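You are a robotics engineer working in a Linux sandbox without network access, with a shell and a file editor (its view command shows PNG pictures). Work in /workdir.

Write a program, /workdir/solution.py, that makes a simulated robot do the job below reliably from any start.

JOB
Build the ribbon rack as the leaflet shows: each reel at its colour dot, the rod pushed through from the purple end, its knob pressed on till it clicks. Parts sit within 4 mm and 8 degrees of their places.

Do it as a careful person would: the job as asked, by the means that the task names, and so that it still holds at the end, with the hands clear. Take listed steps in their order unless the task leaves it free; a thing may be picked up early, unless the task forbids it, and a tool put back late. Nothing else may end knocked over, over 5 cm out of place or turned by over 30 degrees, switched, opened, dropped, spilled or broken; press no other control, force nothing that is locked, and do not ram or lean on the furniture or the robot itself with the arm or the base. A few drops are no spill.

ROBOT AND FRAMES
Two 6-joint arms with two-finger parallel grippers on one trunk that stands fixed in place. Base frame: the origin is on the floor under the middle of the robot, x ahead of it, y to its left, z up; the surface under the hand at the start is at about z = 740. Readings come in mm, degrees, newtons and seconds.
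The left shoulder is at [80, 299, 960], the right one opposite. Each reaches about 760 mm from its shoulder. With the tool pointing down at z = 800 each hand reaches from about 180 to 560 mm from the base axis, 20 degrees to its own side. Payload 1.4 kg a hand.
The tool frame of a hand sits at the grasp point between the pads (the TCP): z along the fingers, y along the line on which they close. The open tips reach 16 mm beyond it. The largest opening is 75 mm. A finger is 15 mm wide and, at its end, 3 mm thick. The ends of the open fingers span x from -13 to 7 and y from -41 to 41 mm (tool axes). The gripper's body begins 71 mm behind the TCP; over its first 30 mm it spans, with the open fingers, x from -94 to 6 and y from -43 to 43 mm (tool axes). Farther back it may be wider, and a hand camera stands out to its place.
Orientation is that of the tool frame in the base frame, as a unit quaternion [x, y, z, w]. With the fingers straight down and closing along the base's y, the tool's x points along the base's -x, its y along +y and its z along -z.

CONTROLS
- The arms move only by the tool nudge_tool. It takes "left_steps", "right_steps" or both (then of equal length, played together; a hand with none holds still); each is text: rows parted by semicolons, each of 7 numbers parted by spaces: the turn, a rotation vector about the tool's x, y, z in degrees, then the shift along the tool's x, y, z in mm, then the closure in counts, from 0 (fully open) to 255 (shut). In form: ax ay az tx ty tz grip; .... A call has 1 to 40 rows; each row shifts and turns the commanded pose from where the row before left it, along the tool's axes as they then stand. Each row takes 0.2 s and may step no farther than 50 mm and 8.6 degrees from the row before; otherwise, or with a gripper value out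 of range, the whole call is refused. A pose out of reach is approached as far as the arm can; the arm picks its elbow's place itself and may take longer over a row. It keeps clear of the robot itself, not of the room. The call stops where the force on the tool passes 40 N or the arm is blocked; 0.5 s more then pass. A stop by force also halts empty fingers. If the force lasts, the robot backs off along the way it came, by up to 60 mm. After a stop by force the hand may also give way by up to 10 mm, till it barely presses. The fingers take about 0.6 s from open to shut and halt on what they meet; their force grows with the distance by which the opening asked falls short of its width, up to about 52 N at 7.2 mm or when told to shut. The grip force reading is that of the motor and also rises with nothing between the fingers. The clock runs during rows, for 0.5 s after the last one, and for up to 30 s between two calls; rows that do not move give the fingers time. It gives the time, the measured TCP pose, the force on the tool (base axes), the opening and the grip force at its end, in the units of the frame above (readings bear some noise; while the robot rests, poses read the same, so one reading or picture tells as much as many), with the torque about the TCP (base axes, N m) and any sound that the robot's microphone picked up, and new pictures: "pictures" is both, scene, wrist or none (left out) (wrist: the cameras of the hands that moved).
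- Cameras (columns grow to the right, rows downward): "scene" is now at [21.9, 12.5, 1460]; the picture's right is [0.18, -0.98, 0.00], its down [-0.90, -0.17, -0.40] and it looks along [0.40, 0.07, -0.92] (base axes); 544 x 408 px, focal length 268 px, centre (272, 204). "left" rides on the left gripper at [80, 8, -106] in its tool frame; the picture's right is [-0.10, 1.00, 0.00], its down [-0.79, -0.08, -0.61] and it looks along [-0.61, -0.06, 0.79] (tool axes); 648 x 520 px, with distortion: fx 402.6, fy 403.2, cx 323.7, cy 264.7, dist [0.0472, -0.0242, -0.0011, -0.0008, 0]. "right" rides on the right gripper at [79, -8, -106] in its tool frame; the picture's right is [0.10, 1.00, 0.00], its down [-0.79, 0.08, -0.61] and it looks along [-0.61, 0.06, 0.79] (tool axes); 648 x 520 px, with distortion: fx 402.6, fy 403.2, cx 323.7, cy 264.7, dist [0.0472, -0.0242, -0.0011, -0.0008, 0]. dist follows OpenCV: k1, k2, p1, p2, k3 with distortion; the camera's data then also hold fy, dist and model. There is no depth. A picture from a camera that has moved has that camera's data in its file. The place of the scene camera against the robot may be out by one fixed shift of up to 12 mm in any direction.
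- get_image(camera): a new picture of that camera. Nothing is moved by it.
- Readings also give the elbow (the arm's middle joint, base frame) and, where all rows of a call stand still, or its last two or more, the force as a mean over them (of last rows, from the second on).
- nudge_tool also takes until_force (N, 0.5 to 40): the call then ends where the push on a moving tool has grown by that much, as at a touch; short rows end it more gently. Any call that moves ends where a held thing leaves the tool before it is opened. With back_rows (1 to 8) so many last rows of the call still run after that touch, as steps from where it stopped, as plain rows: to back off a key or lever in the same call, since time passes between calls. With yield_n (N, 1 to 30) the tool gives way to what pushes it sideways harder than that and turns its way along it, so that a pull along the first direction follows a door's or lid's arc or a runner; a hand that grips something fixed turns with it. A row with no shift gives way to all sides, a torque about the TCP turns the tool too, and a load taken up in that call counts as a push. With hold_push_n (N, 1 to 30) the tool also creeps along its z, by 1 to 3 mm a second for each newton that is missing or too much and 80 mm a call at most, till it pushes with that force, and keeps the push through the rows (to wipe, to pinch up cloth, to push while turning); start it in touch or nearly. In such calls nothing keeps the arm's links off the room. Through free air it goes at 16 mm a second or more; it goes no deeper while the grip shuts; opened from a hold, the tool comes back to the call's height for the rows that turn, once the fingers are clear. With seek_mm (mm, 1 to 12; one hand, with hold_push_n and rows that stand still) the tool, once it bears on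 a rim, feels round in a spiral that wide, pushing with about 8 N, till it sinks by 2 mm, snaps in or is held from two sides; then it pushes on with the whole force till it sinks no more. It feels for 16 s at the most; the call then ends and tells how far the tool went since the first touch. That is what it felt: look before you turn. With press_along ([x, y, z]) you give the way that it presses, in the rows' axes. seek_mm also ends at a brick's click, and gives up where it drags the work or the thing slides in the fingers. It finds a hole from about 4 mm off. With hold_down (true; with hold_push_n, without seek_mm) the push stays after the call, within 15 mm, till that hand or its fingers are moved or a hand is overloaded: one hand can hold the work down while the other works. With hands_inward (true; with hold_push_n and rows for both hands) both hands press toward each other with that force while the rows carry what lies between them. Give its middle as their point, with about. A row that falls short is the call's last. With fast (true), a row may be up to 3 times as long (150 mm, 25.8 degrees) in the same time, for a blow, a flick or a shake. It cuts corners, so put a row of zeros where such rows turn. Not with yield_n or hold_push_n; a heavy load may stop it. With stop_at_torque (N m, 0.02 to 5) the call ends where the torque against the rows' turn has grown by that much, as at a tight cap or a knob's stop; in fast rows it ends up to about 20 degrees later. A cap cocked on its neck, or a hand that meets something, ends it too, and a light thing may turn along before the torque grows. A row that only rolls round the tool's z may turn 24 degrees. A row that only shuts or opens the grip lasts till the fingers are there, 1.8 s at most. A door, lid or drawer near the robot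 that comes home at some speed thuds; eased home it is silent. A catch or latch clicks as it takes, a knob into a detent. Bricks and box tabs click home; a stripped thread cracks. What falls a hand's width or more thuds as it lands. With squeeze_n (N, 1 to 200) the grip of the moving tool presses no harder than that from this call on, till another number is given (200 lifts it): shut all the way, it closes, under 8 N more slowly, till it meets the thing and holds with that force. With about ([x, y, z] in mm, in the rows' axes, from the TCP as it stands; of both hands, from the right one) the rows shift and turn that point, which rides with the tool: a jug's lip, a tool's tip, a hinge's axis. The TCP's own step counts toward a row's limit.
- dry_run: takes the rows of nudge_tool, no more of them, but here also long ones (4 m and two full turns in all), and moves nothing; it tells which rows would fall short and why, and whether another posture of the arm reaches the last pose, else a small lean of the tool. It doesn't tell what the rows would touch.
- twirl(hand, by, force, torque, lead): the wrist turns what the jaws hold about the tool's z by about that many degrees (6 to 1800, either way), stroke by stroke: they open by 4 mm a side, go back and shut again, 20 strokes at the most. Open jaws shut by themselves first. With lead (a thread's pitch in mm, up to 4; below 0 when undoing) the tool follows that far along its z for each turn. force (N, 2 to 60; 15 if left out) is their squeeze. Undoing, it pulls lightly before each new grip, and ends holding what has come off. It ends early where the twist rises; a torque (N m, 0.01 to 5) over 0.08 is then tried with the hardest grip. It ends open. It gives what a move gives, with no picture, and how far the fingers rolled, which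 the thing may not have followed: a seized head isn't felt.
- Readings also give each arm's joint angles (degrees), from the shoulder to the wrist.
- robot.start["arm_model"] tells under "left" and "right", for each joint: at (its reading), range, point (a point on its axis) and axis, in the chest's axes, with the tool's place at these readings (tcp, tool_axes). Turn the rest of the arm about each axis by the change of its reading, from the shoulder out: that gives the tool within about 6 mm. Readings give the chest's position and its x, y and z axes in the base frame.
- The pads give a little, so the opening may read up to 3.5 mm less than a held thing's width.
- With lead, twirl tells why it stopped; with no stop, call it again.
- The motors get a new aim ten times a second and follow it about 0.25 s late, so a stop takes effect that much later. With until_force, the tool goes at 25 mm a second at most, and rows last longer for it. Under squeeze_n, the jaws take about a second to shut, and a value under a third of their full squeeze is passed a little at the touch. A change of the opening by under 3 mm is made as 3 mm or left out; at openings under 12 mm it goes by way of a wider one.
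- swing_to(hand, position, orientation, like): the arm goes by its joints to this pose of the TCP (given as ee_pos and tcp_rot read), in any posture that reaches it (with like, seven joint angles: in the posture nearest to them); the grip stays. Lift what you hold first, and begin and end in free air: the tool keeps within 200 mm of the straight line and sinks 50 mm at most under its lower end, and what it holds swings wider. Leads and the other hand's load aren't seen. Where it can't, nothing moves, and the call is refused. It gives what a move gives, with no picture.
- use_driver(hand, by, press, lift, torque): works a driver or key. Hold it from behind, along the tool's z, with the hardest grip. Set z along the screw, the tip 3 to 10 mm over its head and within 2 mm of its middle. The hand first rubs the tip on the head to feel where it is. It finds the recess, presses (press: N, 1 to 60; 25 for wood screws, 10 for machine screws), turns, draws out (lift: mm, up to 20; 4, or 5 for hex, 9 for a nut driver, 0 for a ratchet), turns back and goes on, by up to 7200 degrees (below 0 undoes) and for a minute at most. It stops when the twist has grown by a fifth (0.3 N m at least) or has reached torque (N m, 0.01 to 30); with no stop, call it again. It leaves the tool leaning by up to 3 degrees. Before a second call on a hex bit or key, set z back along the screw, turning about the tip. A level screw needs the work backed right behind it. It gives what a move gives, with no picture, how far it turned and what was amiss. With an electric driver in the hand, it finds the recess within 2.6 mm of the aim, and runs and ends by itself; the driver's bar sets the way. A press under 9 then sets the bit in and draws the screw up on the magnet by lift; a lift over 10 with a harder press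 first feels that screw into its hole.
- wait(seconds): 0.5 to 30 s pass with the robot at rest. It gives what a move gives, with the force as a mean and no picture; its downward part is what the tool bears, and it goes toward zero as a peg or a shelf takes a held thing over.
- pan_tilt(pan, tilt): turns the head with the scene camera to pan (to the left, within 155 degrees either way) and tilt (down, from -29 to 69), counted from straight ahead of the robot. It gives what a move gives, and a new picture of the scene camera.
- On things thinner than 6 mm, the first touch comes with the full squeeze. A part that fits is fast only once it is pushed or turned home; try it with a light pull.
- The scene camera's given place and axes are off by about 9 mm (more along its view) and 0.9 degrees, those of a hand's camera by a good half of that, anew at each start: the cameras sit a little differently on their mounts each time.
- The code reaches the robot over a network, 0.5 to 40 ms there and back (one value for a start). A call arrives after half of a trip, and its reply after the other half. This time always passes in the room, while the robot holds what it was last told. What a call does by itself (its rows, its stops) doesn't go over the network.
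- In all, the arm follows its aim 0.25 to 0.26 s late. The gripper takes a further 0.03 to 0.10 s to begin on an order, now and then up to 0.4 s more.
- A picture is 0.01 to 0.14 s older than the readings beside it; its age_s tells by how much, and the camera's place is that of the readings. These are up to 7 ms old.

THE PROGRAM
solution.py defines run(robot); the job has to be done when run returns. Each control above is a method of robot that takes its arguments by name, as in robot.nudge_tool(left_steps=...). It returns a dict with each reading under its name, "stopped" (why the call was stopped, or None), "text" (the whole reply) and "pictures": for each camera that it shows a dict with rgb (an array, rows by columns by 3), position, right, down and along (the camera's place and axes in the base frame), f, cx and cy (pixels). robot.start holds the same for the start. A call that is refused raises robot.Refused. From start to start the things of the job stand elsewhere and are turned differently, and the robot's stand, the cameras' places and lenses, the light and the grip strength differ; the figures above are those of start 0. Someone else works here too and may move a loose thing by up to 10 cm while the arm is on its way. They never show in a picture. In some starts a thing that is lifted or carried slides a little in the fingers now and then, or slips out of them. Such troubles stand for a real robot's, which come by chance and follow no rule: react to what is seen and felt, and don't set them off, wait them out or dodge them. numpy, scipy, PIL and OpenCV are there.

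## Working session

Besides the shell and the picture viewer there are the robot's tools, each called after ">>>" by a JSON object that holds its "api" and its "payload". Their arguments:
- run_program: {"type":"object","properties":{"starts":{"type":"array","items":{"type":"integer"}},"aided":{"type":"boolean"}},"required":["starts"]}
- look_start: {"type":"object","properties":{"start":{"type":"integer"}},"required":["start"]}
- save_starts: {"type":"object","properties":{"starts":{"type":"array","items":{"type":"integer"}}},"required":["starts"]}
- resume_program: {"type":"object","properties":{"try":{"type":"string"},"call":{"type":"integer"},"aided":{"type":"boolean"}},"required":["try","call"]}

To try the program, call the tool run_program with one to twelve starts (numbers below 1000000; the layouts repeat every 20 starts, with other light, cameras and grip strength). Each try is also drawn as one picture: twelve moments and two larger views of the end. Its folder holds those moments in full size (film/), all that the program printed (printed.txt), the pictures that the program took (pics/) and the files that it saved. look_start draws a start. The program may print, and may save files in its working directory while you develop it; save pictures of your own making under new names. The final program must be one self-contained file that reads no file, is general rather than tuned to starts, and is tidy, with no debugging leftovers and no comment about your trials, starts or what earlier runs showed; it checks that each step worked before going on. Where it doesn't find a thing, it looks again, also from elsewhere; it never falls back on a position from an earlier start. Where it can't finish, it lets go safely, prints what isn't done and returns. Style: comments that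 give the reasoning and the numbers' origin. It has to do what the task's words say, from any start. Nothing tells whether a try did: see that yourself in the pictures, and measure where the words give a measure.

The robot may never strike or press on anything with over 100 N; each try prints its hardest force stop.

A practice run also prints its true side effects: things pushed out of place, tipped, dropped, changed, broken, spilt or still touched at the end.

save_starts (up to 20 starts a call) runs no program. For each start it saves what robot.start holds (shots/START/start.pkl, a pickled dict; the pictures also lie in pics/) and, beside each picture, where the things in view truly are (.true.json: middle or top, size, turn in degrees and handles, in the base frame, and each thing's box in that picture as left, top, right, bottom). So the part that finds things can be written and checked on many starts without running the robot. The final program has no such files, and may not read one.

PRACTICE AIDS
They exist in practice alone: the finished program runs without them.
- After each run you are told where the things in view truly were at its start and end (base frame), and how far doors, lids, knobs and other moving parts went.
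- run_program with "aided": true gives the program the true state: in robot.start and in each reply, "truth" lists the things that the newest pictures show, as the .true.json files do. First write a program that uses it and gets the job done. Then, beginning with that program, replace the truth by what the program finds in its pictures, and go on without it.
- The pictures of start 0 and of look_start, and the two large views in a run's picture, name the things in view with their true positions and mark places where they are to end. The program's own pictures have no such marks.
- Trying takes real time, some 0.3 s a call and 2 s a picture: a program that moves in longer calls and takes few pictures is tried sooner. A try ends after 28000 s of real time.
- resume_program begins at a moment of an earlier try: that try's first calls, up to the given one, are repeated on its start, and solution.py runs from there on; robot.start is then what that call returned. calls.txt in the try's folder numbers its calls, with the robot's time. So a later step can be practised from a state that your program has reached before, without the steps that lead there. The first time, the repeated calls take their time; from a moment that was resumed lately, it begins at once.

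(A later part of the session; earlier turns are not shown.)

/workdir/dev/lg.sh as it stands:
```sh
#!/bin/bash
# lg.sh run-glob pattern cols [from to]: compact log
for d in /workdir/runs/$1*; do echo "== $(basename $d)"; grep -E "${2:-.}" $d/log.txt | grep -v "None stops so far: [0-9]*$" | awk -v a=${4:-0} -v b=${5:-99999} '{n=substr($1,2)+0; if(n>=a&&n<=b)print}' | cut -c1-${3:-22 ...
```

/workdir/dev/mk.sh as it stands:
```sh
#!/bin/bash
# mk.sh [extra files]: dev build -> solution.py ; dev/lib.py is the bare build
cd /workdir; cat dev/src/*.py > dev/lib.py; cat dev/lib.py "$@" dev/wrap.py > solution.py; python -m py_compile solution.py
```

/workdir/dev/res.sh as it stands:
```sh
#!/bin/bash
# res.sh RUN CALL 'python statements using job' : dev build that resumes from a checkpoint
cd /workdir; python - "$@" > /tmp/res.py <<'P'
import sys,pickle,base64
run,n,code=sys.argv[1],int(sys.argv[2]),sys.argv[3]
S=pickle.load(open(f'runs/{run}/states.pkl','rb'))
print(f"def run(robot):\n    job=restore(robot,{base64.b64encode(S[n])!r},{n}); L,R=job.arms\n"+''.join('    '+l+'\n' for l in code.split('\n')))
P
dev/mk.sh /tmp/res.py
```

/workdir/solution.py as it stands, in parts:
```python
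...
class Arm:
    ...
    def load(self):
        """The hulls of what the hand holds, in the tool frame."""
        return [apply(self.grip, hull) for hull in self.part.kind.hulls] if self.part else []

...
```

```bash
cd /workdir; cat dev/src/3_shapes.py dev/src/5_find.py
```

```text
# ---------------------------------------------------------------- shapes
# A shape maps the eye's place to outline points, their directions, outward sides and kinds.
# The sizes are those of the kit and of the gripper, as measured in close pictures of them.

def line(a, b, outward, kind, step=2.5, trim=1.):
    """Edge points from a to b; trim keeps them off the corners, which blur rounds."""
    a, b = np.array(a, float), np.array(b, float)
    length = norm(b - a) - 2 * trim
    n = max(1, round(length / step))
    P = a + np.outer(trim + (np.arange(n) + .5) * length / n, unit(b - a))
    return P, np.tile(unit(b - a), (n, 1)), np.tile(outward, (n, 1)), np.full(n, kind)


def arc(centre, r, kind, n=16, start=0., end=2 * np.pi, up=Z):
    a = start + (np.arange(n) + .5) * (end - start) / n
    outward = np.outer(np.cos(a), X) + np.outer(np.sin(a), up)
    along = np.outer(-np.sin(a), X) + np.outer(np.cos(a), up)
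    return centre + r * outward, along, outward, np.full(n, kind)


def box(xs, ys, zs):
    return np.array([[x, y, z] for x in xs for y in ys for z in zs], float)


def filled(hulls):
    """The corners of convex bodies, and points on the lines between them."""
    pairs = [(hull[::1 + len(hull) // 12], s) for hull in hulls for s in (.2, .5)]
    return np.vstack(hulls + [(s * P[:, None] + (1 - s) * P).reshape(-1, 3) for P, s in pairs])


def join(pieces):
    return tuple(np.concatenate(column) for column in zip(*pieces))


# The surface at about 740, plus the board with its mat. The arms are calibrated to this height,
# so it needn't be exact.
BOARD_Z = 748.
# The base's frame lies in the middle of its top; y runs to the red end, x away from the dots.
BASE_HEIGHT = 17.5
AXIS_X, AXIS_Z = 4.1, 28.      # the line through the plates' holes
SLOT_Y = (80.63, 46.57, 15.52, -15.52, -46.57, -80.63)
SLOT_WIDTH = (12.8, 6.8, 6.8, 6.8, 6.8, 12.8)
DOT_X, DOT_PITCH = -33.36, 31.05
DOT_Y = {colour: (2 - n) * DOT_PITCH for n, colour in enumerate(('red', 'yellow', 'green', 'blue', 'purple'))}
# The base, 2 mm too large, and the rails on it that keep the reels from rolling.
BASE_HULLS = [box((-46, 46), (-102, 102), (-BASE_HEIGHT, 1)), box((-20, 28), (-74, 74), (0, 9))]


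def base_shape(eye):
    """The base's outline, its six slots and its five dots."""
    corners = np.array([[1, 1, 0], [1, -1, 0], [-1, -1, 0], [-1, 1, 0]]) * [43.77, 100, 0]
    pieces = []
    for a, b in zip(corners, np.roll(corners, -1, 0)):
        outward = unit(a + b)
        down = Z * ((eye - a) @ outward > 0)   # a side that shows ends at its lower edge
        pieces.append(line(a - BASE_HEIGHT * down, b - BASE_HEIGHT * down, outward - down, WOOD, 5))
    for y, width in zip(SLOT_Y, SLOT_WIDTH):
        for s in (1, -1):
            side, end = y + s * width / 2, AXIS_X + s * 15.5
            pieces.append(line([AXIS_X - 15.5, side, -.14], [AXIS_X + 15.5, side, -.14], s * Y, SLOT, 3))
            pieces.append(line([end, y - width / 2, -.14], [end, y + width / 2, -.14], s * X, SLOT, 2))
    return join(pieces + [arc(np.array([DOT_X, y, .26]), 6.84, DOT, up=Y) for y in DOT_Y.values()])


def finger_shape(opening):
    """The fingers' edges that their own camera sees, in the tool frame."""
    pieces = []
    for s in (1, -1):
        def at(x, y, z):
            return x, s * (opening / 2 + y), z
        pieces += [line(at(6.5, 2.73, 13.95), at(6.5, 7.32, -12.1), s * Y, FINGER, 2),
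                   line(at(6.5, 7.32, -12.1), at(6.5, 21.03, -45), s * Y, FINGER, 2),
                   line(at(-6.49, 0, 13.26), at(-17.21, 0, 1.44), -s * Y, FINGER, 2),
                   line(at(-17.21, 0, 1.44), at(-45.45, 1.88, -30), -s * Y, FINGER, 3),
                   line(at(6.5, .7, 14.71), at(6.5, 2.3, 14.71), Z, FINGER, .4, 0)]
    return lambda eye: join(pieces)


def hand_hulls(opening):
    """Convex pieces of the gripper in the tool frame."""
    finger = np.array([[7, 0, 16], [7, 2.7, 16], [-6.5, 0, 14], [-17.2, 0, 1.4],
                       [6.5, 7.3, -12.1], [6.5, 0, -12.1], [-29, .8, -12.1], [-29, 7.3, -12.1]])
    root = np.array([[6.5, 26, -56], [6.5, 26, -72], [6.5, 1.9, -72], [-80, 3, -72], [-45.4, 1.9, -30]])
    hulls = [(h + [0, opening / 2, 0]) * [1, s, 1]
             for s in (1, -1) for h in (finger, np.r_[finger[4:], root])]
    return hulls + [box((6.5, -94), (-60, 60), (-66, -101))]


def silhouette(edges, inside, eye):
    """The edge points that have the thing on one side of their line of sight and air on the other.
    inside tells which points lie within the thing; it is asked along 60 mm either way."""
    P, along, _, kinds = edges
    ray = unit(P - eye)
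    n = unit(np.cross(ray, along))

    def hits(aside):
        return inside((P + aside * n)[:, None] + np.arange(-60, 60, .6)[:, None] * ray[:, None]).any(1)

    plus, minus = hits(-.4) & ~hits(.12), hits(.4) & ~hits(-.12)
    on = plus | minus
    return P[on], along[on], np.where(plus[:, None], n, -n)[on], kinds[on]


def plate_shape(thickness, hole, kind, tab):
    """A plate has a tab 30 mm wide, shoulders 46 mm wide at z = 0, and sides that slope up to a
    round top. hole is a radius, and tab the length of it that shows."""
    top = [(12.5 * np.cos(a), 27.5 + 12.5 * np.sin(a)) for a in np.radians(np.linspace(20, 90, 8))]
    profile = [(15, -tab), (15, 0)] * (tab > 0) + [(23, 0)] + top
    widths, heights = np.array(profile).T
    pieces = []
    for s in (1, -1):
        for y in -thickness / 2, thickness / 2:
            for (x0, z0), (x1, z1) in zip([(0, -tab)] + profile, profile):
                pieces.append(line([s * x0, y, z0], [s * x1, y, z1], Z, kind, 2, .5))
        for x, z in [(15, -tab)] * (tab > 0) + [(23, 0)]:
            pieces.append(line([s * x, -thickness / 2, z], [s * x, thickness / 2, z], Z, kind, 1.3))
    edges = join(pieces)

    def inside(Q):
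        return (abs(Q[..., 1]) < thickness / 2) & (abs(Q[..., 0]) < np.interp(Q[..., 2], heights, widths, 0, 0))

    def shape(eye):
        out = [silhouette(edges, inside, eye)]
        if not tab:     # where the sight grazes the rounded top; in the fingers that lies in the dark
            to_eye = eye[[0, 2]] - [0, 27.5]
            a = np.arctan2(*to_eye[::-1]) + np.sign(eye[0]) * np.arccos(12.5 / max(13, norm(to_eye)))
            crest = np.array([12.5 * np.cos(a), 0, 27.5 + 12.5 * np.sin(a)])
            out.append(silhouette(line(crest - thickness / 2 * Y, crest + thickness / 2 * Y, Z, kind, 1), inside, eye))
        if abs(eye[1]) > .5 * norm(eye):
            out.append(arc(AXIS_Z * Z + np.sign(eye[1]) * thickness / 2 * Y, hole, HOLE))
        return join(out)
    return shape


def lathe_shape(profile, kind, holes=()):
    """A thing turned about its y axis; profile lists (y, radius), and holes the same for its ends."""
    ys, radii = np.array(profile, float).T

    def inside(Q):
        return np.hypot(Q[..., 0], Q[..., 2]) < np.interp(Q[..., 1], ys, radii, 0, 0)

    def shape(eye):
        away, azimuth = np.hypot(eye[0], eye[2]), np.arctan2(eye[2], eye[0])
        pieces = [arc(y * Y, r, kind, int(12 + 1.5 * r), azimuth, azimuth + 2 * np.pi)
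                  for y, r in profile]
        for (y0, r0), (y1, r1) in zip(profile, profile[1:]):
            if y1 - y0 > 2:
                half = np.arccos(np.clip((r0 + (r1 - r0) / (y1 - y0) * (eye[1] - y0)) / away, -1, 1))
                for a in (azimuth + half, azimuth - half):
                    o = np.array([np.cos(a), 0, np.sin(a)])
                    pieces.append(line(r0 * o + y0 * Y, r1 * o + y1 * Y, o, kind, 2 + (y1 - y0) / 80, .5))
        P, *_, kinds = edges = silhouette(join(pieces), inside, eye)
        kinds[np.hypot(P[:, 0], P[:, 2]) < 4.1] = PALE      # only the rod's shaft is so thin
        return join([edges] + [arc(y * Y, r, HOLE) for y, r in holes
                               if (eye[1] - y) * np.sign(y) > .35 * norm(eye)])
    return shape


REEL_PROFILE = [(-11, 27), (-9.7, 27), (-9.69, 25.5), (9.69, 25.5), (9.7, 27), (11, 27)]
# The knob's glossy rim takes on the colour behind it, so it looks 0.4 mm smaller than it is.
KNOB_PROFILE = [(-10.8, 10), (-10.2, 10.6), (7, 10.6), (10.8, 5.1)]
# The rod has a fixed head, a shaft of 8 mm, and a stub of 6 mm for the knob.
ROD_PROFILE = [(-104, 4.5), (-100.4, 10.8), (-86, 10.8), (-82.5, 7.8), (-82.49, 4), (92, 4),
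               (92.8, 3), (102.6, 3), (104, 1.9)]
STUB_TIP = ROD_PROFILE[-1][0]
ROD_GRIP = -98.5      # where the TCP goes for the pads to lie on the middle of the head


def rim(radius, y, z=0., n=20):
    a = 2 * np.pi * np.arange(n) / n
    return np.c_[radius * np.cos(a), np.full(n, y), z + radius * np.sin(a)]


def placed(shape, T):
    """The shape, set at T."""
    def moved(eye):
        P, along, outward, kind = shape(apply(inv(T), eye))
        return apply(T, P), along @ T[:3, :3].T, outward @ T[:3, :3].T, kind
    return moved


class Kind:
    """A kind of part. In its own frame y is the rod's direction and z is up. width is what the
    fingers span, hulls are its convex pieces and rests the ways in which it may lie on the board."""

    def __init__(self, name, colour, width, shape, hulls, rests, in_slot=None):
        self.name, self.colour, self.width, self.shape, self.hulls = name, colour, width, shape, hulls
        self.rests = [shift(0, 0, BOARD_Z + height) @ turn(tilt) for height, tilt in rests]
        self.round, self.in_slot = in_slot is None, in_slot

    def stands(self, T):
        return not self.round and T[2, 2] > .8

    def seen(self, T):
        """The shape and the hulls that show at T: a plate that stands has its tab in a slot."""
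        return (self.in_slot, self.hulls[:1]) if self.stands(T) else (self.shape, self.hulls)


TAB = 14.            # how deep a plate sits in its slot
ON_SIDE = 110.5      # the turn that lays a plate on its sloping side


def plate_kind(name, colour, thickness, hole, wood):
    faces = -thickness / 2, thickness / 2
    body = np.vstack([np.r_[rim(12.5, y, 27.5), [[23, y, 0], [-23, y, 0]]] for y in faces])
    tab = box((-15, 15), faces, (0, -TAB))
    # In its holder, 16 mm high; cocked there after a slip; on its sloping side; flat on the board.
    rests = [(16, 0 * X), (20, 15 * Y), (21.5, ON_SIDE * Y), (thickness / 2, 90 * X)]
    return Kind(name, colour, thickness, plate_shape(thickness, hole, wood, TAB - .8), [body, tab], rests,
                plate_shape(thickness, hole, wood, 0))


def lathe_hull(profile):
    return np.vstack([rim(r, y) for y, r in profile])


# Reels, rod and knob rest on their rails or, once fallen, on the board.
END_PLATE = plate_kind('end plate', 'dark wood', 12, 4.6, DARK)
DIVIDER = plate_kind('divider', 'pale wood', 6, 5.6, PALE)
REELS = {colour: Kind(f'{colour} reel', colour, 22, lathe_shape(REEL_PROFILE, REEL, [(-11, 8), (11, 8)]),
                      [lathe_hull(REEL_PROFILE[::5])], [(28, 0 * X), (11, 90 * X)]) for colour in DOT_Y}
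ROD = Kind('rod', 'wood', 21.6, lathe_shape(ROD_PROFILE, DARK),
           [lathe_hull(ROD_PROFILE[:4]), lathe_hull(ROD_PROFILE[4:])], [(18, 0 * X), (7, -2.4 * X)])
KNOB = Kind('knob', 'dark wood', 22, lathe_shape(KNOB_PROFILE, DARK, [(-11, 3.9)]),
            [lathe_hull(KNOB_PROFILE)], [(11, 0 * X), (11, 90 * X)])
KINDS = END_PLATE, DIVIDER, *REELS.values(), ROD, KNOB


class Part:
    """A part of some kind, and where it is."""

    def __init__(self, kind, pose):
        self.kind, self.pose = kind, pose

    def hulls(self):
        return [apply(self.pose, hull) for hull in self.kind.hulls]

    def bottom(self):
        return np.vstack(self.hulls())[:, 2].min()

    def middle(self):
        corners = np.vstack(self.hulls())
        return (corners.min(0) + corners.max(0)) / 2


# ---------------------------------------------------------------- finding things

def grown(mask, pixels):
    return cv2.dilate(mask, np.ones((2 * pixels + 1,) * 2, np.uint8))


def middle_of(mask):
    m = cv2.moments(mask)
    return np.array([m['m10'], m['m01']]) / max(m['m00'], 1)


def blobs(view, colours):
    """Patches of these colours. Each limit lies about midway between the colours that it parts."""
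    rgb = cv2.GaussianBlur(view.rgb, (0, 0), .8)
    r, y = redness(rgb), yellowness(rgb)
    masks = {'red': (r > .7) & (abs(y) < .35), 'yellow': y > 1, 'green': (r < -.3) & (y > .15),
             'blue': (y < -.3) & (r < 0), 'purple': (y < -.35) & (r > .15),
             'wood': (woodiness(rgb) > .7) & (y > .12)}
    for colour in colours:
        mask = cv2.morphologyEx(masks[colour] * view.free, cv2.MORPH_OPEN, np.ones((3, 3), np.uint8))
        for contour in cv2.findContours(mask, cv2.RETR_EXTERNAL, cv2.CHAIN_APPROX_SIMPLE)[0]:
            if cv2.contourArea(contour) > 15:
                yield colour, cv2.drawContours(np.zeros_like(mask), [contour], 0, 1, cv2.FILLED)


def overlap(view, blob, hulls, T):
    """How well these bodies cover the blob, from 0 to 1; what the view hides doesn't count."""
    mask = view.paint(hulls, T) & view.free
    return cv2.countNonZero(mask & blob) / cv2.countNonZero(mask | blob)


def lay_over(view, blob, kind, rest):
    """The part at rest in this way, set and turned to cover the blob best, and their overlap."""
    middle, hulls = middle_of(blob), kind.seen(rest)[1]
    centre = np.vstack(hulls).mean(0)
    z = apply(rest, centre)[2]
    spot = view.at_height(middle, z)[0]

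    def laid(yaw):
        T = turn(yaw * Z) @ rest
        T = shift(spot - apply(T, centre)) @ T
        T = shift(spot - view.at_height(middle_of(view.paint(hulls, T)), z)[0]) @ T
        return overlap(view, blob, hulls, T), yaw, T

    yaws = range(0, 360, 20)
    if kind is ROD:       # so thin a thing overlaps only when it lies along the blob
        along = cv2.fitLine(cv2.findNonZero(blob), cv2.DIST_L2, 0, .01, .01)[:2, 0]
        way = view.at_height(middle + 9 * along, z)[0] - spot
        yaws = np.degrees(np.arctan2(-way[0], way[1])) + np.array([0, 180])
    _, yaw, _ = max(map(laid, yaws))
    share, _, T = max(laid(yaw + more) for more in range(-12, 13, 3))
    return share, Part(kind, T)


def sightings(view, kinds, rack):
    """For each blob, the parts that it may be, best first. Wood has to show as a whole, and as it
    can't be told from the rack, the rack is masked."""
    edge, bare = grown(1 - view.free, 2), view.without(rack)
    edge[[0, -1]] = edge[:, [0, -1]] = 1
    # The leaflet's drawings look much like the parts. But the mat is greener than paper, and what
    # has rolled off it is nearer than the leaflet, which stands 230 mm or more behind the base.
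    mat = (yellowness(view.rgb) - redness(view.rgb) > .1) & (redness(view.rgb) < .05) | (bare.free < view.free)
    for colour in {kind.colour.split()[-1] for kind in kinds}:
        seen = bare if colour == 'wood' else view
        for _, blob in blobs(seen, [colour]):
            inside = view.rgb[blob > 0]
            if len(inside) < 150 or colour == 'wood' and (blob & edge).any():      # a knob covers over 400 pixels
                continue
            shade = 'pale ' if np.median(yellowness(inside) - redness(inside)) > .04 else 'dark '
            rolled_off = (colour != 'wood' or shade == 'dark ') and (
                view.at_height(middle_of(blob), BOARD_Z)[0, 0] < rack[0][:, 0].mean() + 230)
            if mat[grown(blob, 9) > grown(blob, 4)].mean() < .35 and not rolled_off:
                continue
            laid = [lay_over(seen, blob, kind, rest) for kind in kinds for rest in kind.rests
                    if kind.colour in (colour, shade + colour)]
            laid.sort(key=lambda each: -each[0])
            if laid and laid[0][0] > .45:
                yield [part for share, part in laid if share > max(.45, laid[0][0] - .12)]


def at_rest(view, T, z):
    """A quarter pixel of blur passes for 3 mm of distance, so the height that a part rests at is
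    surer than what its size tells: within 7 mm, T is slid to z along the line of sight."""
    ray, rise = T[:3, 3] - view.pose[:3, 3], z - T[2, 3]
    return shift(ray * rise / ray[2]) @ T if abs(rise) < 7 else T


def fit_each(views, shape, T, spread):
    """A pose has to hold in all views, but for the shift that the arm's own error explains: mostly
    2 mm, and up to 7 when it is stretched. Gives each view's fit, the count of all, and their share."""
    def fit_in(view):
        sights = [(view, shape)]
        near = Fit(sights, T, spread, (6, 3, 2))
        if near.share > .45:
            return near
        far = Fit(sights, best_shift(sights, T, (7, .7), (7, .7), (0, 1)), spread, (4, 3, 2))
        return max(near, far, key=lambda fit: fit.count)

    fits = [fit_in(view) for view in views]
    count = sum(fit.count for fit in fits)
    return fits, count, count / max(30, sum(fit.shown for fit in fits))


def resting(views, kind, guesses):
    """Of guesses at one of the part's usual rests, each from one view, the best: pose, count and share."""
    best = None, 0, 0
    for view, rest in guesses:
        shape, spin = kind.seen(rest)[0], .01 if kind.round else 2
        T = Fit([(view, shape)], rest, (4, 4, 4, 1, spin, 6), (6, 3, 2)).pose
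        fits, count, share = fit_each(views, shape, T, (2, 2, 2, .5, spin / 4, 1))
        log('    guess', kind.name, round(share, 2), [fit.count for fit in fits], six(T))
        if share > best[2]:
            poses = [at_rest(other, fit.pose, rest[2, 3]) for other, fit in zip(views, fits)]
            best = between(poses[0], poses[-1], .5), count, share
    return best


def attitudes(kind):
    """Turns about 20 degrees apart, with the axes spread over the sphere by the golden angle."""
    n = np.arange(100 if kind is KNOB else 50)      # the others are the same on both faces
    return [turn(yaw * Z) @ turn(up * X) @ turn(spin * Y)
            for yaw, up in zip(137.5 * n, np.degrees(np.arcsin(.99 - n / 50)))
            for spin in range(0, 360, 360 if kind.round else 20)]


def tumbled(views, kind, near, guesses, others):
    """Like resting, for a part that has fallen and may lie or lean in any way. It is set where the
    lines of sight to its blobs meet, and then shifted and turned till it covers them best."""
    centre, size = np.vstack(kind.hulls).mean(0), np.ptp(np.vstack(kind.hulls), axis=0).max()
    patches, planes, through = [], [], []
    for view in views:
        view = view.without(others) if 'wood' in kind.colour else view
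        about = view.paint([near + box(*[(-size / 2, size / 2)] * 2, (-10, 10))])
        found = [blob for _, blob in blobs(view, kind.colour.split()[-1:])]
        blob = max(found, key=lambda blob: (blob & about).sum(), default=None)
        if blob is not None and (blob & about).sum() > 100:
            patches.append((view, blob))
            ray = view.rays(middle_of(blob))[0]
            planes.append(np.eye(3) - np.outer(ray, ray))
            through.append(planes[-1] @ view.pose[:3, 3])
    if len(patches) < 2:
        return None, 0, 0

    def cover(T):
        sunk = max(0, BOARD_Z - 2 - Part(kind, T).bottom())
        return np.mean([overlap(view, blob, kind.hulls, T) for view, blob in patches]) - .02 * sunk

    def climb(T):
        best, degrees = cover(T), 100 / size      # the turn that moves its ends by about 1 mm
        for step in 4, 4, 4, 2, 2, 2, 1, 1, .5:
            for x in step * np.r_[np.eye(6), -np.eye(6)] * np.repeat([1, degrees], 3):
                moved = T @ shift(centre) @ twist(x) @ shift(-centre)
                if (covered := cover(moved)) > best:
                    best, T = covered, moved
        return best, T

    spot = np.linalg.solve(sum(planes), sum(through))
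    starts = [] if kind is ROD else [shift(spot) @ R @ shift(-centre) for R in attitudes(kind)]
    starts = sorted(starts, key=cover)[-14:] + [T for _, T in guesses]
    climbed = sorted(map(climb, starts), key=lambda each: -each[0])[:6]
    best = None, 0, 0
    for covered, T in climbed:
        if covered > max(.55, climbed[0][0] - .08):
            spin = .01 if kind.round else 1
            T = Fit([(view, kind.shape) for view in views], T, (2, 2, 2, 3, 3 * spin, 3), (5, 3)).pose
            fits, count, share = fit_each(views, kind.shape, T, (1.5, 1.5, 1.5, 1, spin, 1))
            log('    tumbled', kind.name, round(covered, 2), round(share, 2), [fit.count for fit in fits], six(T))
            if count > best[1]:
                best = between(fits[0].pose, fits[-1].pose, .5), count, share
    return best


def make_out(views, seen, rack, others):
    """A part that was seen from afar as these close views show it, or None. At a usual rest about
    90 % of its outline fits; a part that has tumbled can pass for that to 75 %."""
    kind, near = seen.kind, seen.middle()
    guesses = [(view, part.pose) for view in views for parts in sightings(view, [kind], rack)
               for part in parts if norm(part.middle() - near) < (60 if kind in REELS.values() else 30)]
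    guesses = guesses or [(view, seen.pose) for view in views]      # it may touch another of its colour
    if kind is KNOB:      # its two ends differ too little for the blob to tell
        guesses += [(view, T @ turn(180 * Z)) for view, T in guesses]
    pose, count, share = resting(views, kind, guesses)
    if share < .85:
        fallen = tumbled(views, kind, near, guesses, rack + others)
        if fallen[1] > 1.1 * count or share < .6:
            pose, count, share = fallen
    return Part(kind, pose) if share > .45 else None


def bases_from_dots(view):
    """Rough poses of the base, one for each row of dots in the right order and at the right pitch."""
    dots = []
    for colour, blob in blobs(view, DOT_Y):
        uv = middle_of(blob)
        p, du, dv = view.at_height(uv + np.array([[0, 0], [1, 0], [0, 1]]), BOARD_Z + BASE_HEIGHT)
        if 50 < blob.sum() * abs(np.cross(du - p, dv - p)[2]) < 300:     # a dot covers 150 mm2
            dots.append((DOT_Y[colour], uv, p))
    rows = {}
    for y1, _, p1 in dots:
        for y2, _, p2 in dots:
            if y2 < y1 and abs(norm(p1 - p2) / (y1 - y2) - 1) < .25:
                way = (p1 - p2) / (y1 - y2)
                row = tuple(i for i, (y, _, p) in enumerate(dots) if norm(p2 + way * (y - y2) - p) < 6)
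                rows[row] = frame(np.array([np.cross(unit(way), Z), unit(way), Z]).T, p2 - way * y2)
    for row in sorted(rows, key=len, reverse=True)[:3]:
        T = rows[row] @ shift(-DOT_X * X)
        P, uv = [[DOT_X, dots[i][0], 0] for i in row], [dots[i][1] for i in row]
        x = least_squares(lambda x: np.r_[(view.project(T @ twist(x), P) - uv).ravel(),
                                          x / [15, 15, 15, 2, 2, 5]], np.zeros(6), loss='soft_l1').x
        yield T @ twist(x)


def bare_base(view):
    """The pose of the empty base, wherever it is in the view, or None."""
    for guess in bases_from_dots(view):
        fit = Fit([(view, base_shape)], guess, (20, 20, 20, 5, 5, 5), (20, 12, 6, 3, 2))
        if fit.share > .6 and fit.count > 150 and fit.pose[2, 2] > .96:
            return fit.pose
    return None
```

```bash
cd /workdir; dev/res.sh 036_start357 748 'now = inv(job.base) @ L.pose() @ L.grip
goal = shift(AXIS_X, 0, 27) @ turn(5 * round(angles(now)[1] / 5) * Y)
if abs(now[1, 1] + 1) < .2: goal = shift(AXIS_X, 0, 27) @ frame(now[:3, :3])
height = job.on_rack(L, goal)[2]; log("height", job.on_rack(L, goal))
if height < .5: L.move(shift(0, 0, 2 - height) @ L.pose(), step=4)
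log("raised", job.on_rack(L, goal), L.read("wrist_force"))
job.leave(L, goal, 3)
job.fit_reel("yellow")
job.clear_hands()'
```

```text
Traceback (most recent call last):
  File "<stdin>", line 4, in <module>
KeyError: 748
```

>>> {"api": "resume_program", "payload": {"try": "036_start357", "call": 748}}

```text
start 357: the program ran to its end; ended at 952 s after 3 calls; force stops 0; side effects: none; picture: runs/037_start357/film.png
truly, at the start (base frame, mm): rack divider middle [278.0, -120.0, 777.0], turned -90.0 degrees; end plate middle [278.0, -170.0, 777.0], turned -90.0 degrees; rack divider middle [278.0, -220.0, 777.0], turned -90.0 degrees; rack divider middle [378.0, -120.0, 777.0], turned -90.0 degrees; rack divider middle [378.0, -170.0, 777.0], turned -90.0 degrees; end plate middle [378.0, -220.0, 777.0], turned -90.0 degrees; ribbon reel middle [288.0, 315.0, 776.0], turned 179.0 degrees; ribbon reel middle [393.0, 315.0, 776.0], turned 178.0 degrees; ribbon reel middle [288.0, 365.0, 776.0], turned 179.0 degrees; ribbon reel middle [393.0, 365.0, 776.0], turned 178.0 degrees; ribbon reel middle [288.0, 265.0, 776.0], turned 178.0 degrees; rack rod middle [493.0, 57.0, 766.0], turned 0.0 degrees; end knob middle [493.0, 243.0, 759.0], turned -93.0 degrees; rack base middle [359.0, 85.0, 761.0], turned -90.0 degrees; ribbon project board middle [373.0, 70.0, 753.0], turned -90.0 degrees; leaflet middle [702.0, 44.0, 873.0], turned -99.0 degrees
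truly, at the end (base frame, mm): rack divider middle [362.0, 128.0, 780.0], turned -91.0 degrees; end plate middle [363.0, 162.0, 780.0], turned 89.0 degrees; rack divider middle [362.0, 97.0, 780.0], turned -91.0 degrees; rack divider middle [361.0, 66.0, 780.0], turned -91.0 degrees; rack divider middle [361.0, 35.0, 780.0], turned -91.0 degrees; end plate middle [361.0, 1.0, 780.0], turned -91.0 degrees; ribbon reel middle [288.0, 315.0, 776.0], turned -180.0 degrees; ribbon reel middle [393.0, 315.0, 776.0], turned -180.0 degrees; ribbon reel middle [362.0, 82.0, 794.0], turned 179.0 degrees; ribbon reel middle [361.0, 51.0, 794.0], turned -1.0 degrees; ribbon reel middle [361.0, 18.0, 794.0], turned -1.0 degrees; rack rod middle [493.0, 57.0, 766.0], turned 0.0 degrees; end knob middle [493.0, 243.0, 759.0], turned -92.0 degrees; rack base middle [358.0, 82.0, 761.0], turned -91.0 degrees; ribbon project board middle [373.0, 70.0, 753.0], turned -90.0 degrees
Stopped: 'right'. Not done: the plate in slot 1, the plate in slot 6, the plate in slot 2, the plate in slot 3, the plate in slot 4, the plate in slot 5, the purple reel, the blue reel, the green reel, the yellow reel, the red reel, the rod, the knob
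```

```bash
cd /workdir; python - <<'P'
import pickle
S=pickle.load(open('runs/036_start357/states.pkl','rb'))
print([k for k in S if 740<k<760])
P
dev/res.sh 036_start357 747 'job.see_base(L)
now = inv(job.base) @ L.pose() @ L.grip
goal = shift(AXIS_X, 0, 27) @ frame(now[:3, :3])
height = job.on_rack(L, goal)[2]; log("height", job.on_rack(L, goal))
if height < .5: L.move(shift(0, 0, 2 - height) @ L.pose(), step=4)
log("raised", job.on_rack(L, goal), L.read("wrist_force"))
job.leave(L, goal, 3)
job.fit_reel("yellow")
job.clear_hands()' && tail -c 600 solution.py | head -5; grep -c restore solution.py
```

```text
[741, 742, 743, 744, 745, 746, 747, 756, 757, 758, 759]
t['name'], [])
        held = None
        if j is not None:
            for a in j.arms:
                if a.part is not None:
2
```

>>> {"api": "resume_program", "payload": {"try": "036_start357", "call": 748}}

```text
start 357: the program ran to its end; ended at 995 s after 46 calls; force stops 0; side effects: none; picture: runs/038_start357/film.png
truly, at the start (base frame, mm): rack divider middle [278.0, -120.0, 777.0], turned -90.0 degrees; end plate middle [278.0, -170.0, 777.0], turned -90.0 degrees; rack divider middle [278.0, -220.0, 777.0], turned -90.0 degrees; rack divider middle [378.0, -120.0, 777.0], turned -90.0 degrees; rack divider middle [378.0, -170.0, 777.0], turned -90.0 degrees; end plate middle [378.0, -220.0, 777.0], turned -90.0 degrees; ribbon reel middle [288.0, 315.0, 776.0], turned 179.0 degrees; ribbon reel middle [393.0, 315.0, 776.0], turned 178.0 degrees; ribbon reel middle [288.0, 365.0, 776.0], turned 179.0 degrees; ribbon reel middle [393.0, 365.0, 776.0], turned 178.0 degrees; ribbon reel middle [288.0, 265.0, 776.0], turned 178.0 degrees; rack rod middle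 [493.0, 57.0, 766.0], turned 0.0 degrees; end knob middle [493.0, 243.0, 759.0], turned -93.0 degrees; rack base middle [359.0, 85.0, 761.0], turned -90.0 degrees; ribbon project board middle [373.0, 70.0, 753.0], turned -90.0 degrees; leaflet middle [702.0, 44.0, 873.0], turned -99.0 degrees
truly, at the end (base frame, mm): rack divider middle [362.0, 131.0, 780.0], turned -90.0 degrees; end plate middle [362.0, 166.0, 780.0], turned 90.0 degrees; rack divider middle [362.0, 101.0, 780.0], turned -90.0 degrees; rack divider middle [362.0, 69.0, 780.0], turned -90.0 degrees; rack divider middle [362.0, 38.0, 780.0], turned -90.0 degrees; end plate middle [363.0, 4.0, 780.0], turned -90.0 degrees; ribbon reel middle [288.0, 315.0, 776.0], turned 180.0 degrees; ribbon reel middle [362.0, 117.0, 794.0], turned 179.0 degrees; ribbon reel middle [362.0, 85.0, 794.0], turned 0.0 degrees; ribbon reel middle [362.0, 52.0, 794.0], turned -180.0 degrees; ribbon reel middle [362.0, 22.0, 794.0], turned 9.0 degrees; rack rod middle [493.0, 57.0, 766.0], turned 0.0 degrees; end knob middle [493.0, 243.0, 759.0], turned -92.0 degrees; rack base middle [358.0, 85.0, 761.0], turned -90.0 degrees; ribbon project board middle [373.0, 70.0, 753.0], turned -90.0 degrees
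```

```bash
cd /workdir; cp -r dev/src dev/src_ctx12a; dev/lg.sh 038_start357 "height|raised|left|TROUBLE" 150; python dev/final.py; python -m py_compile solution.py && echo ok; grep -nE "log\(|pickle|open\(|truth|debug" solution.py | grep -v np.log
```

```text
== 038_start357
[748] height [1.82 -0.85 -2. 0. 0. 0.]
[749] raised [2.64 -1.16 1.67 -0.18 -0.28 0.06] [1.8 -0.2 -0.5]
[754] left green reel [-0.31 -0.27 -0.3 0.11 -0. -0.26] 61 0.78
[791] left yellow reel [0.94 0.38 -0.4 0.25 -0. 0.49] 53 0.68
unused globals set()
attrs never read set()
2420 lines False
ok
```

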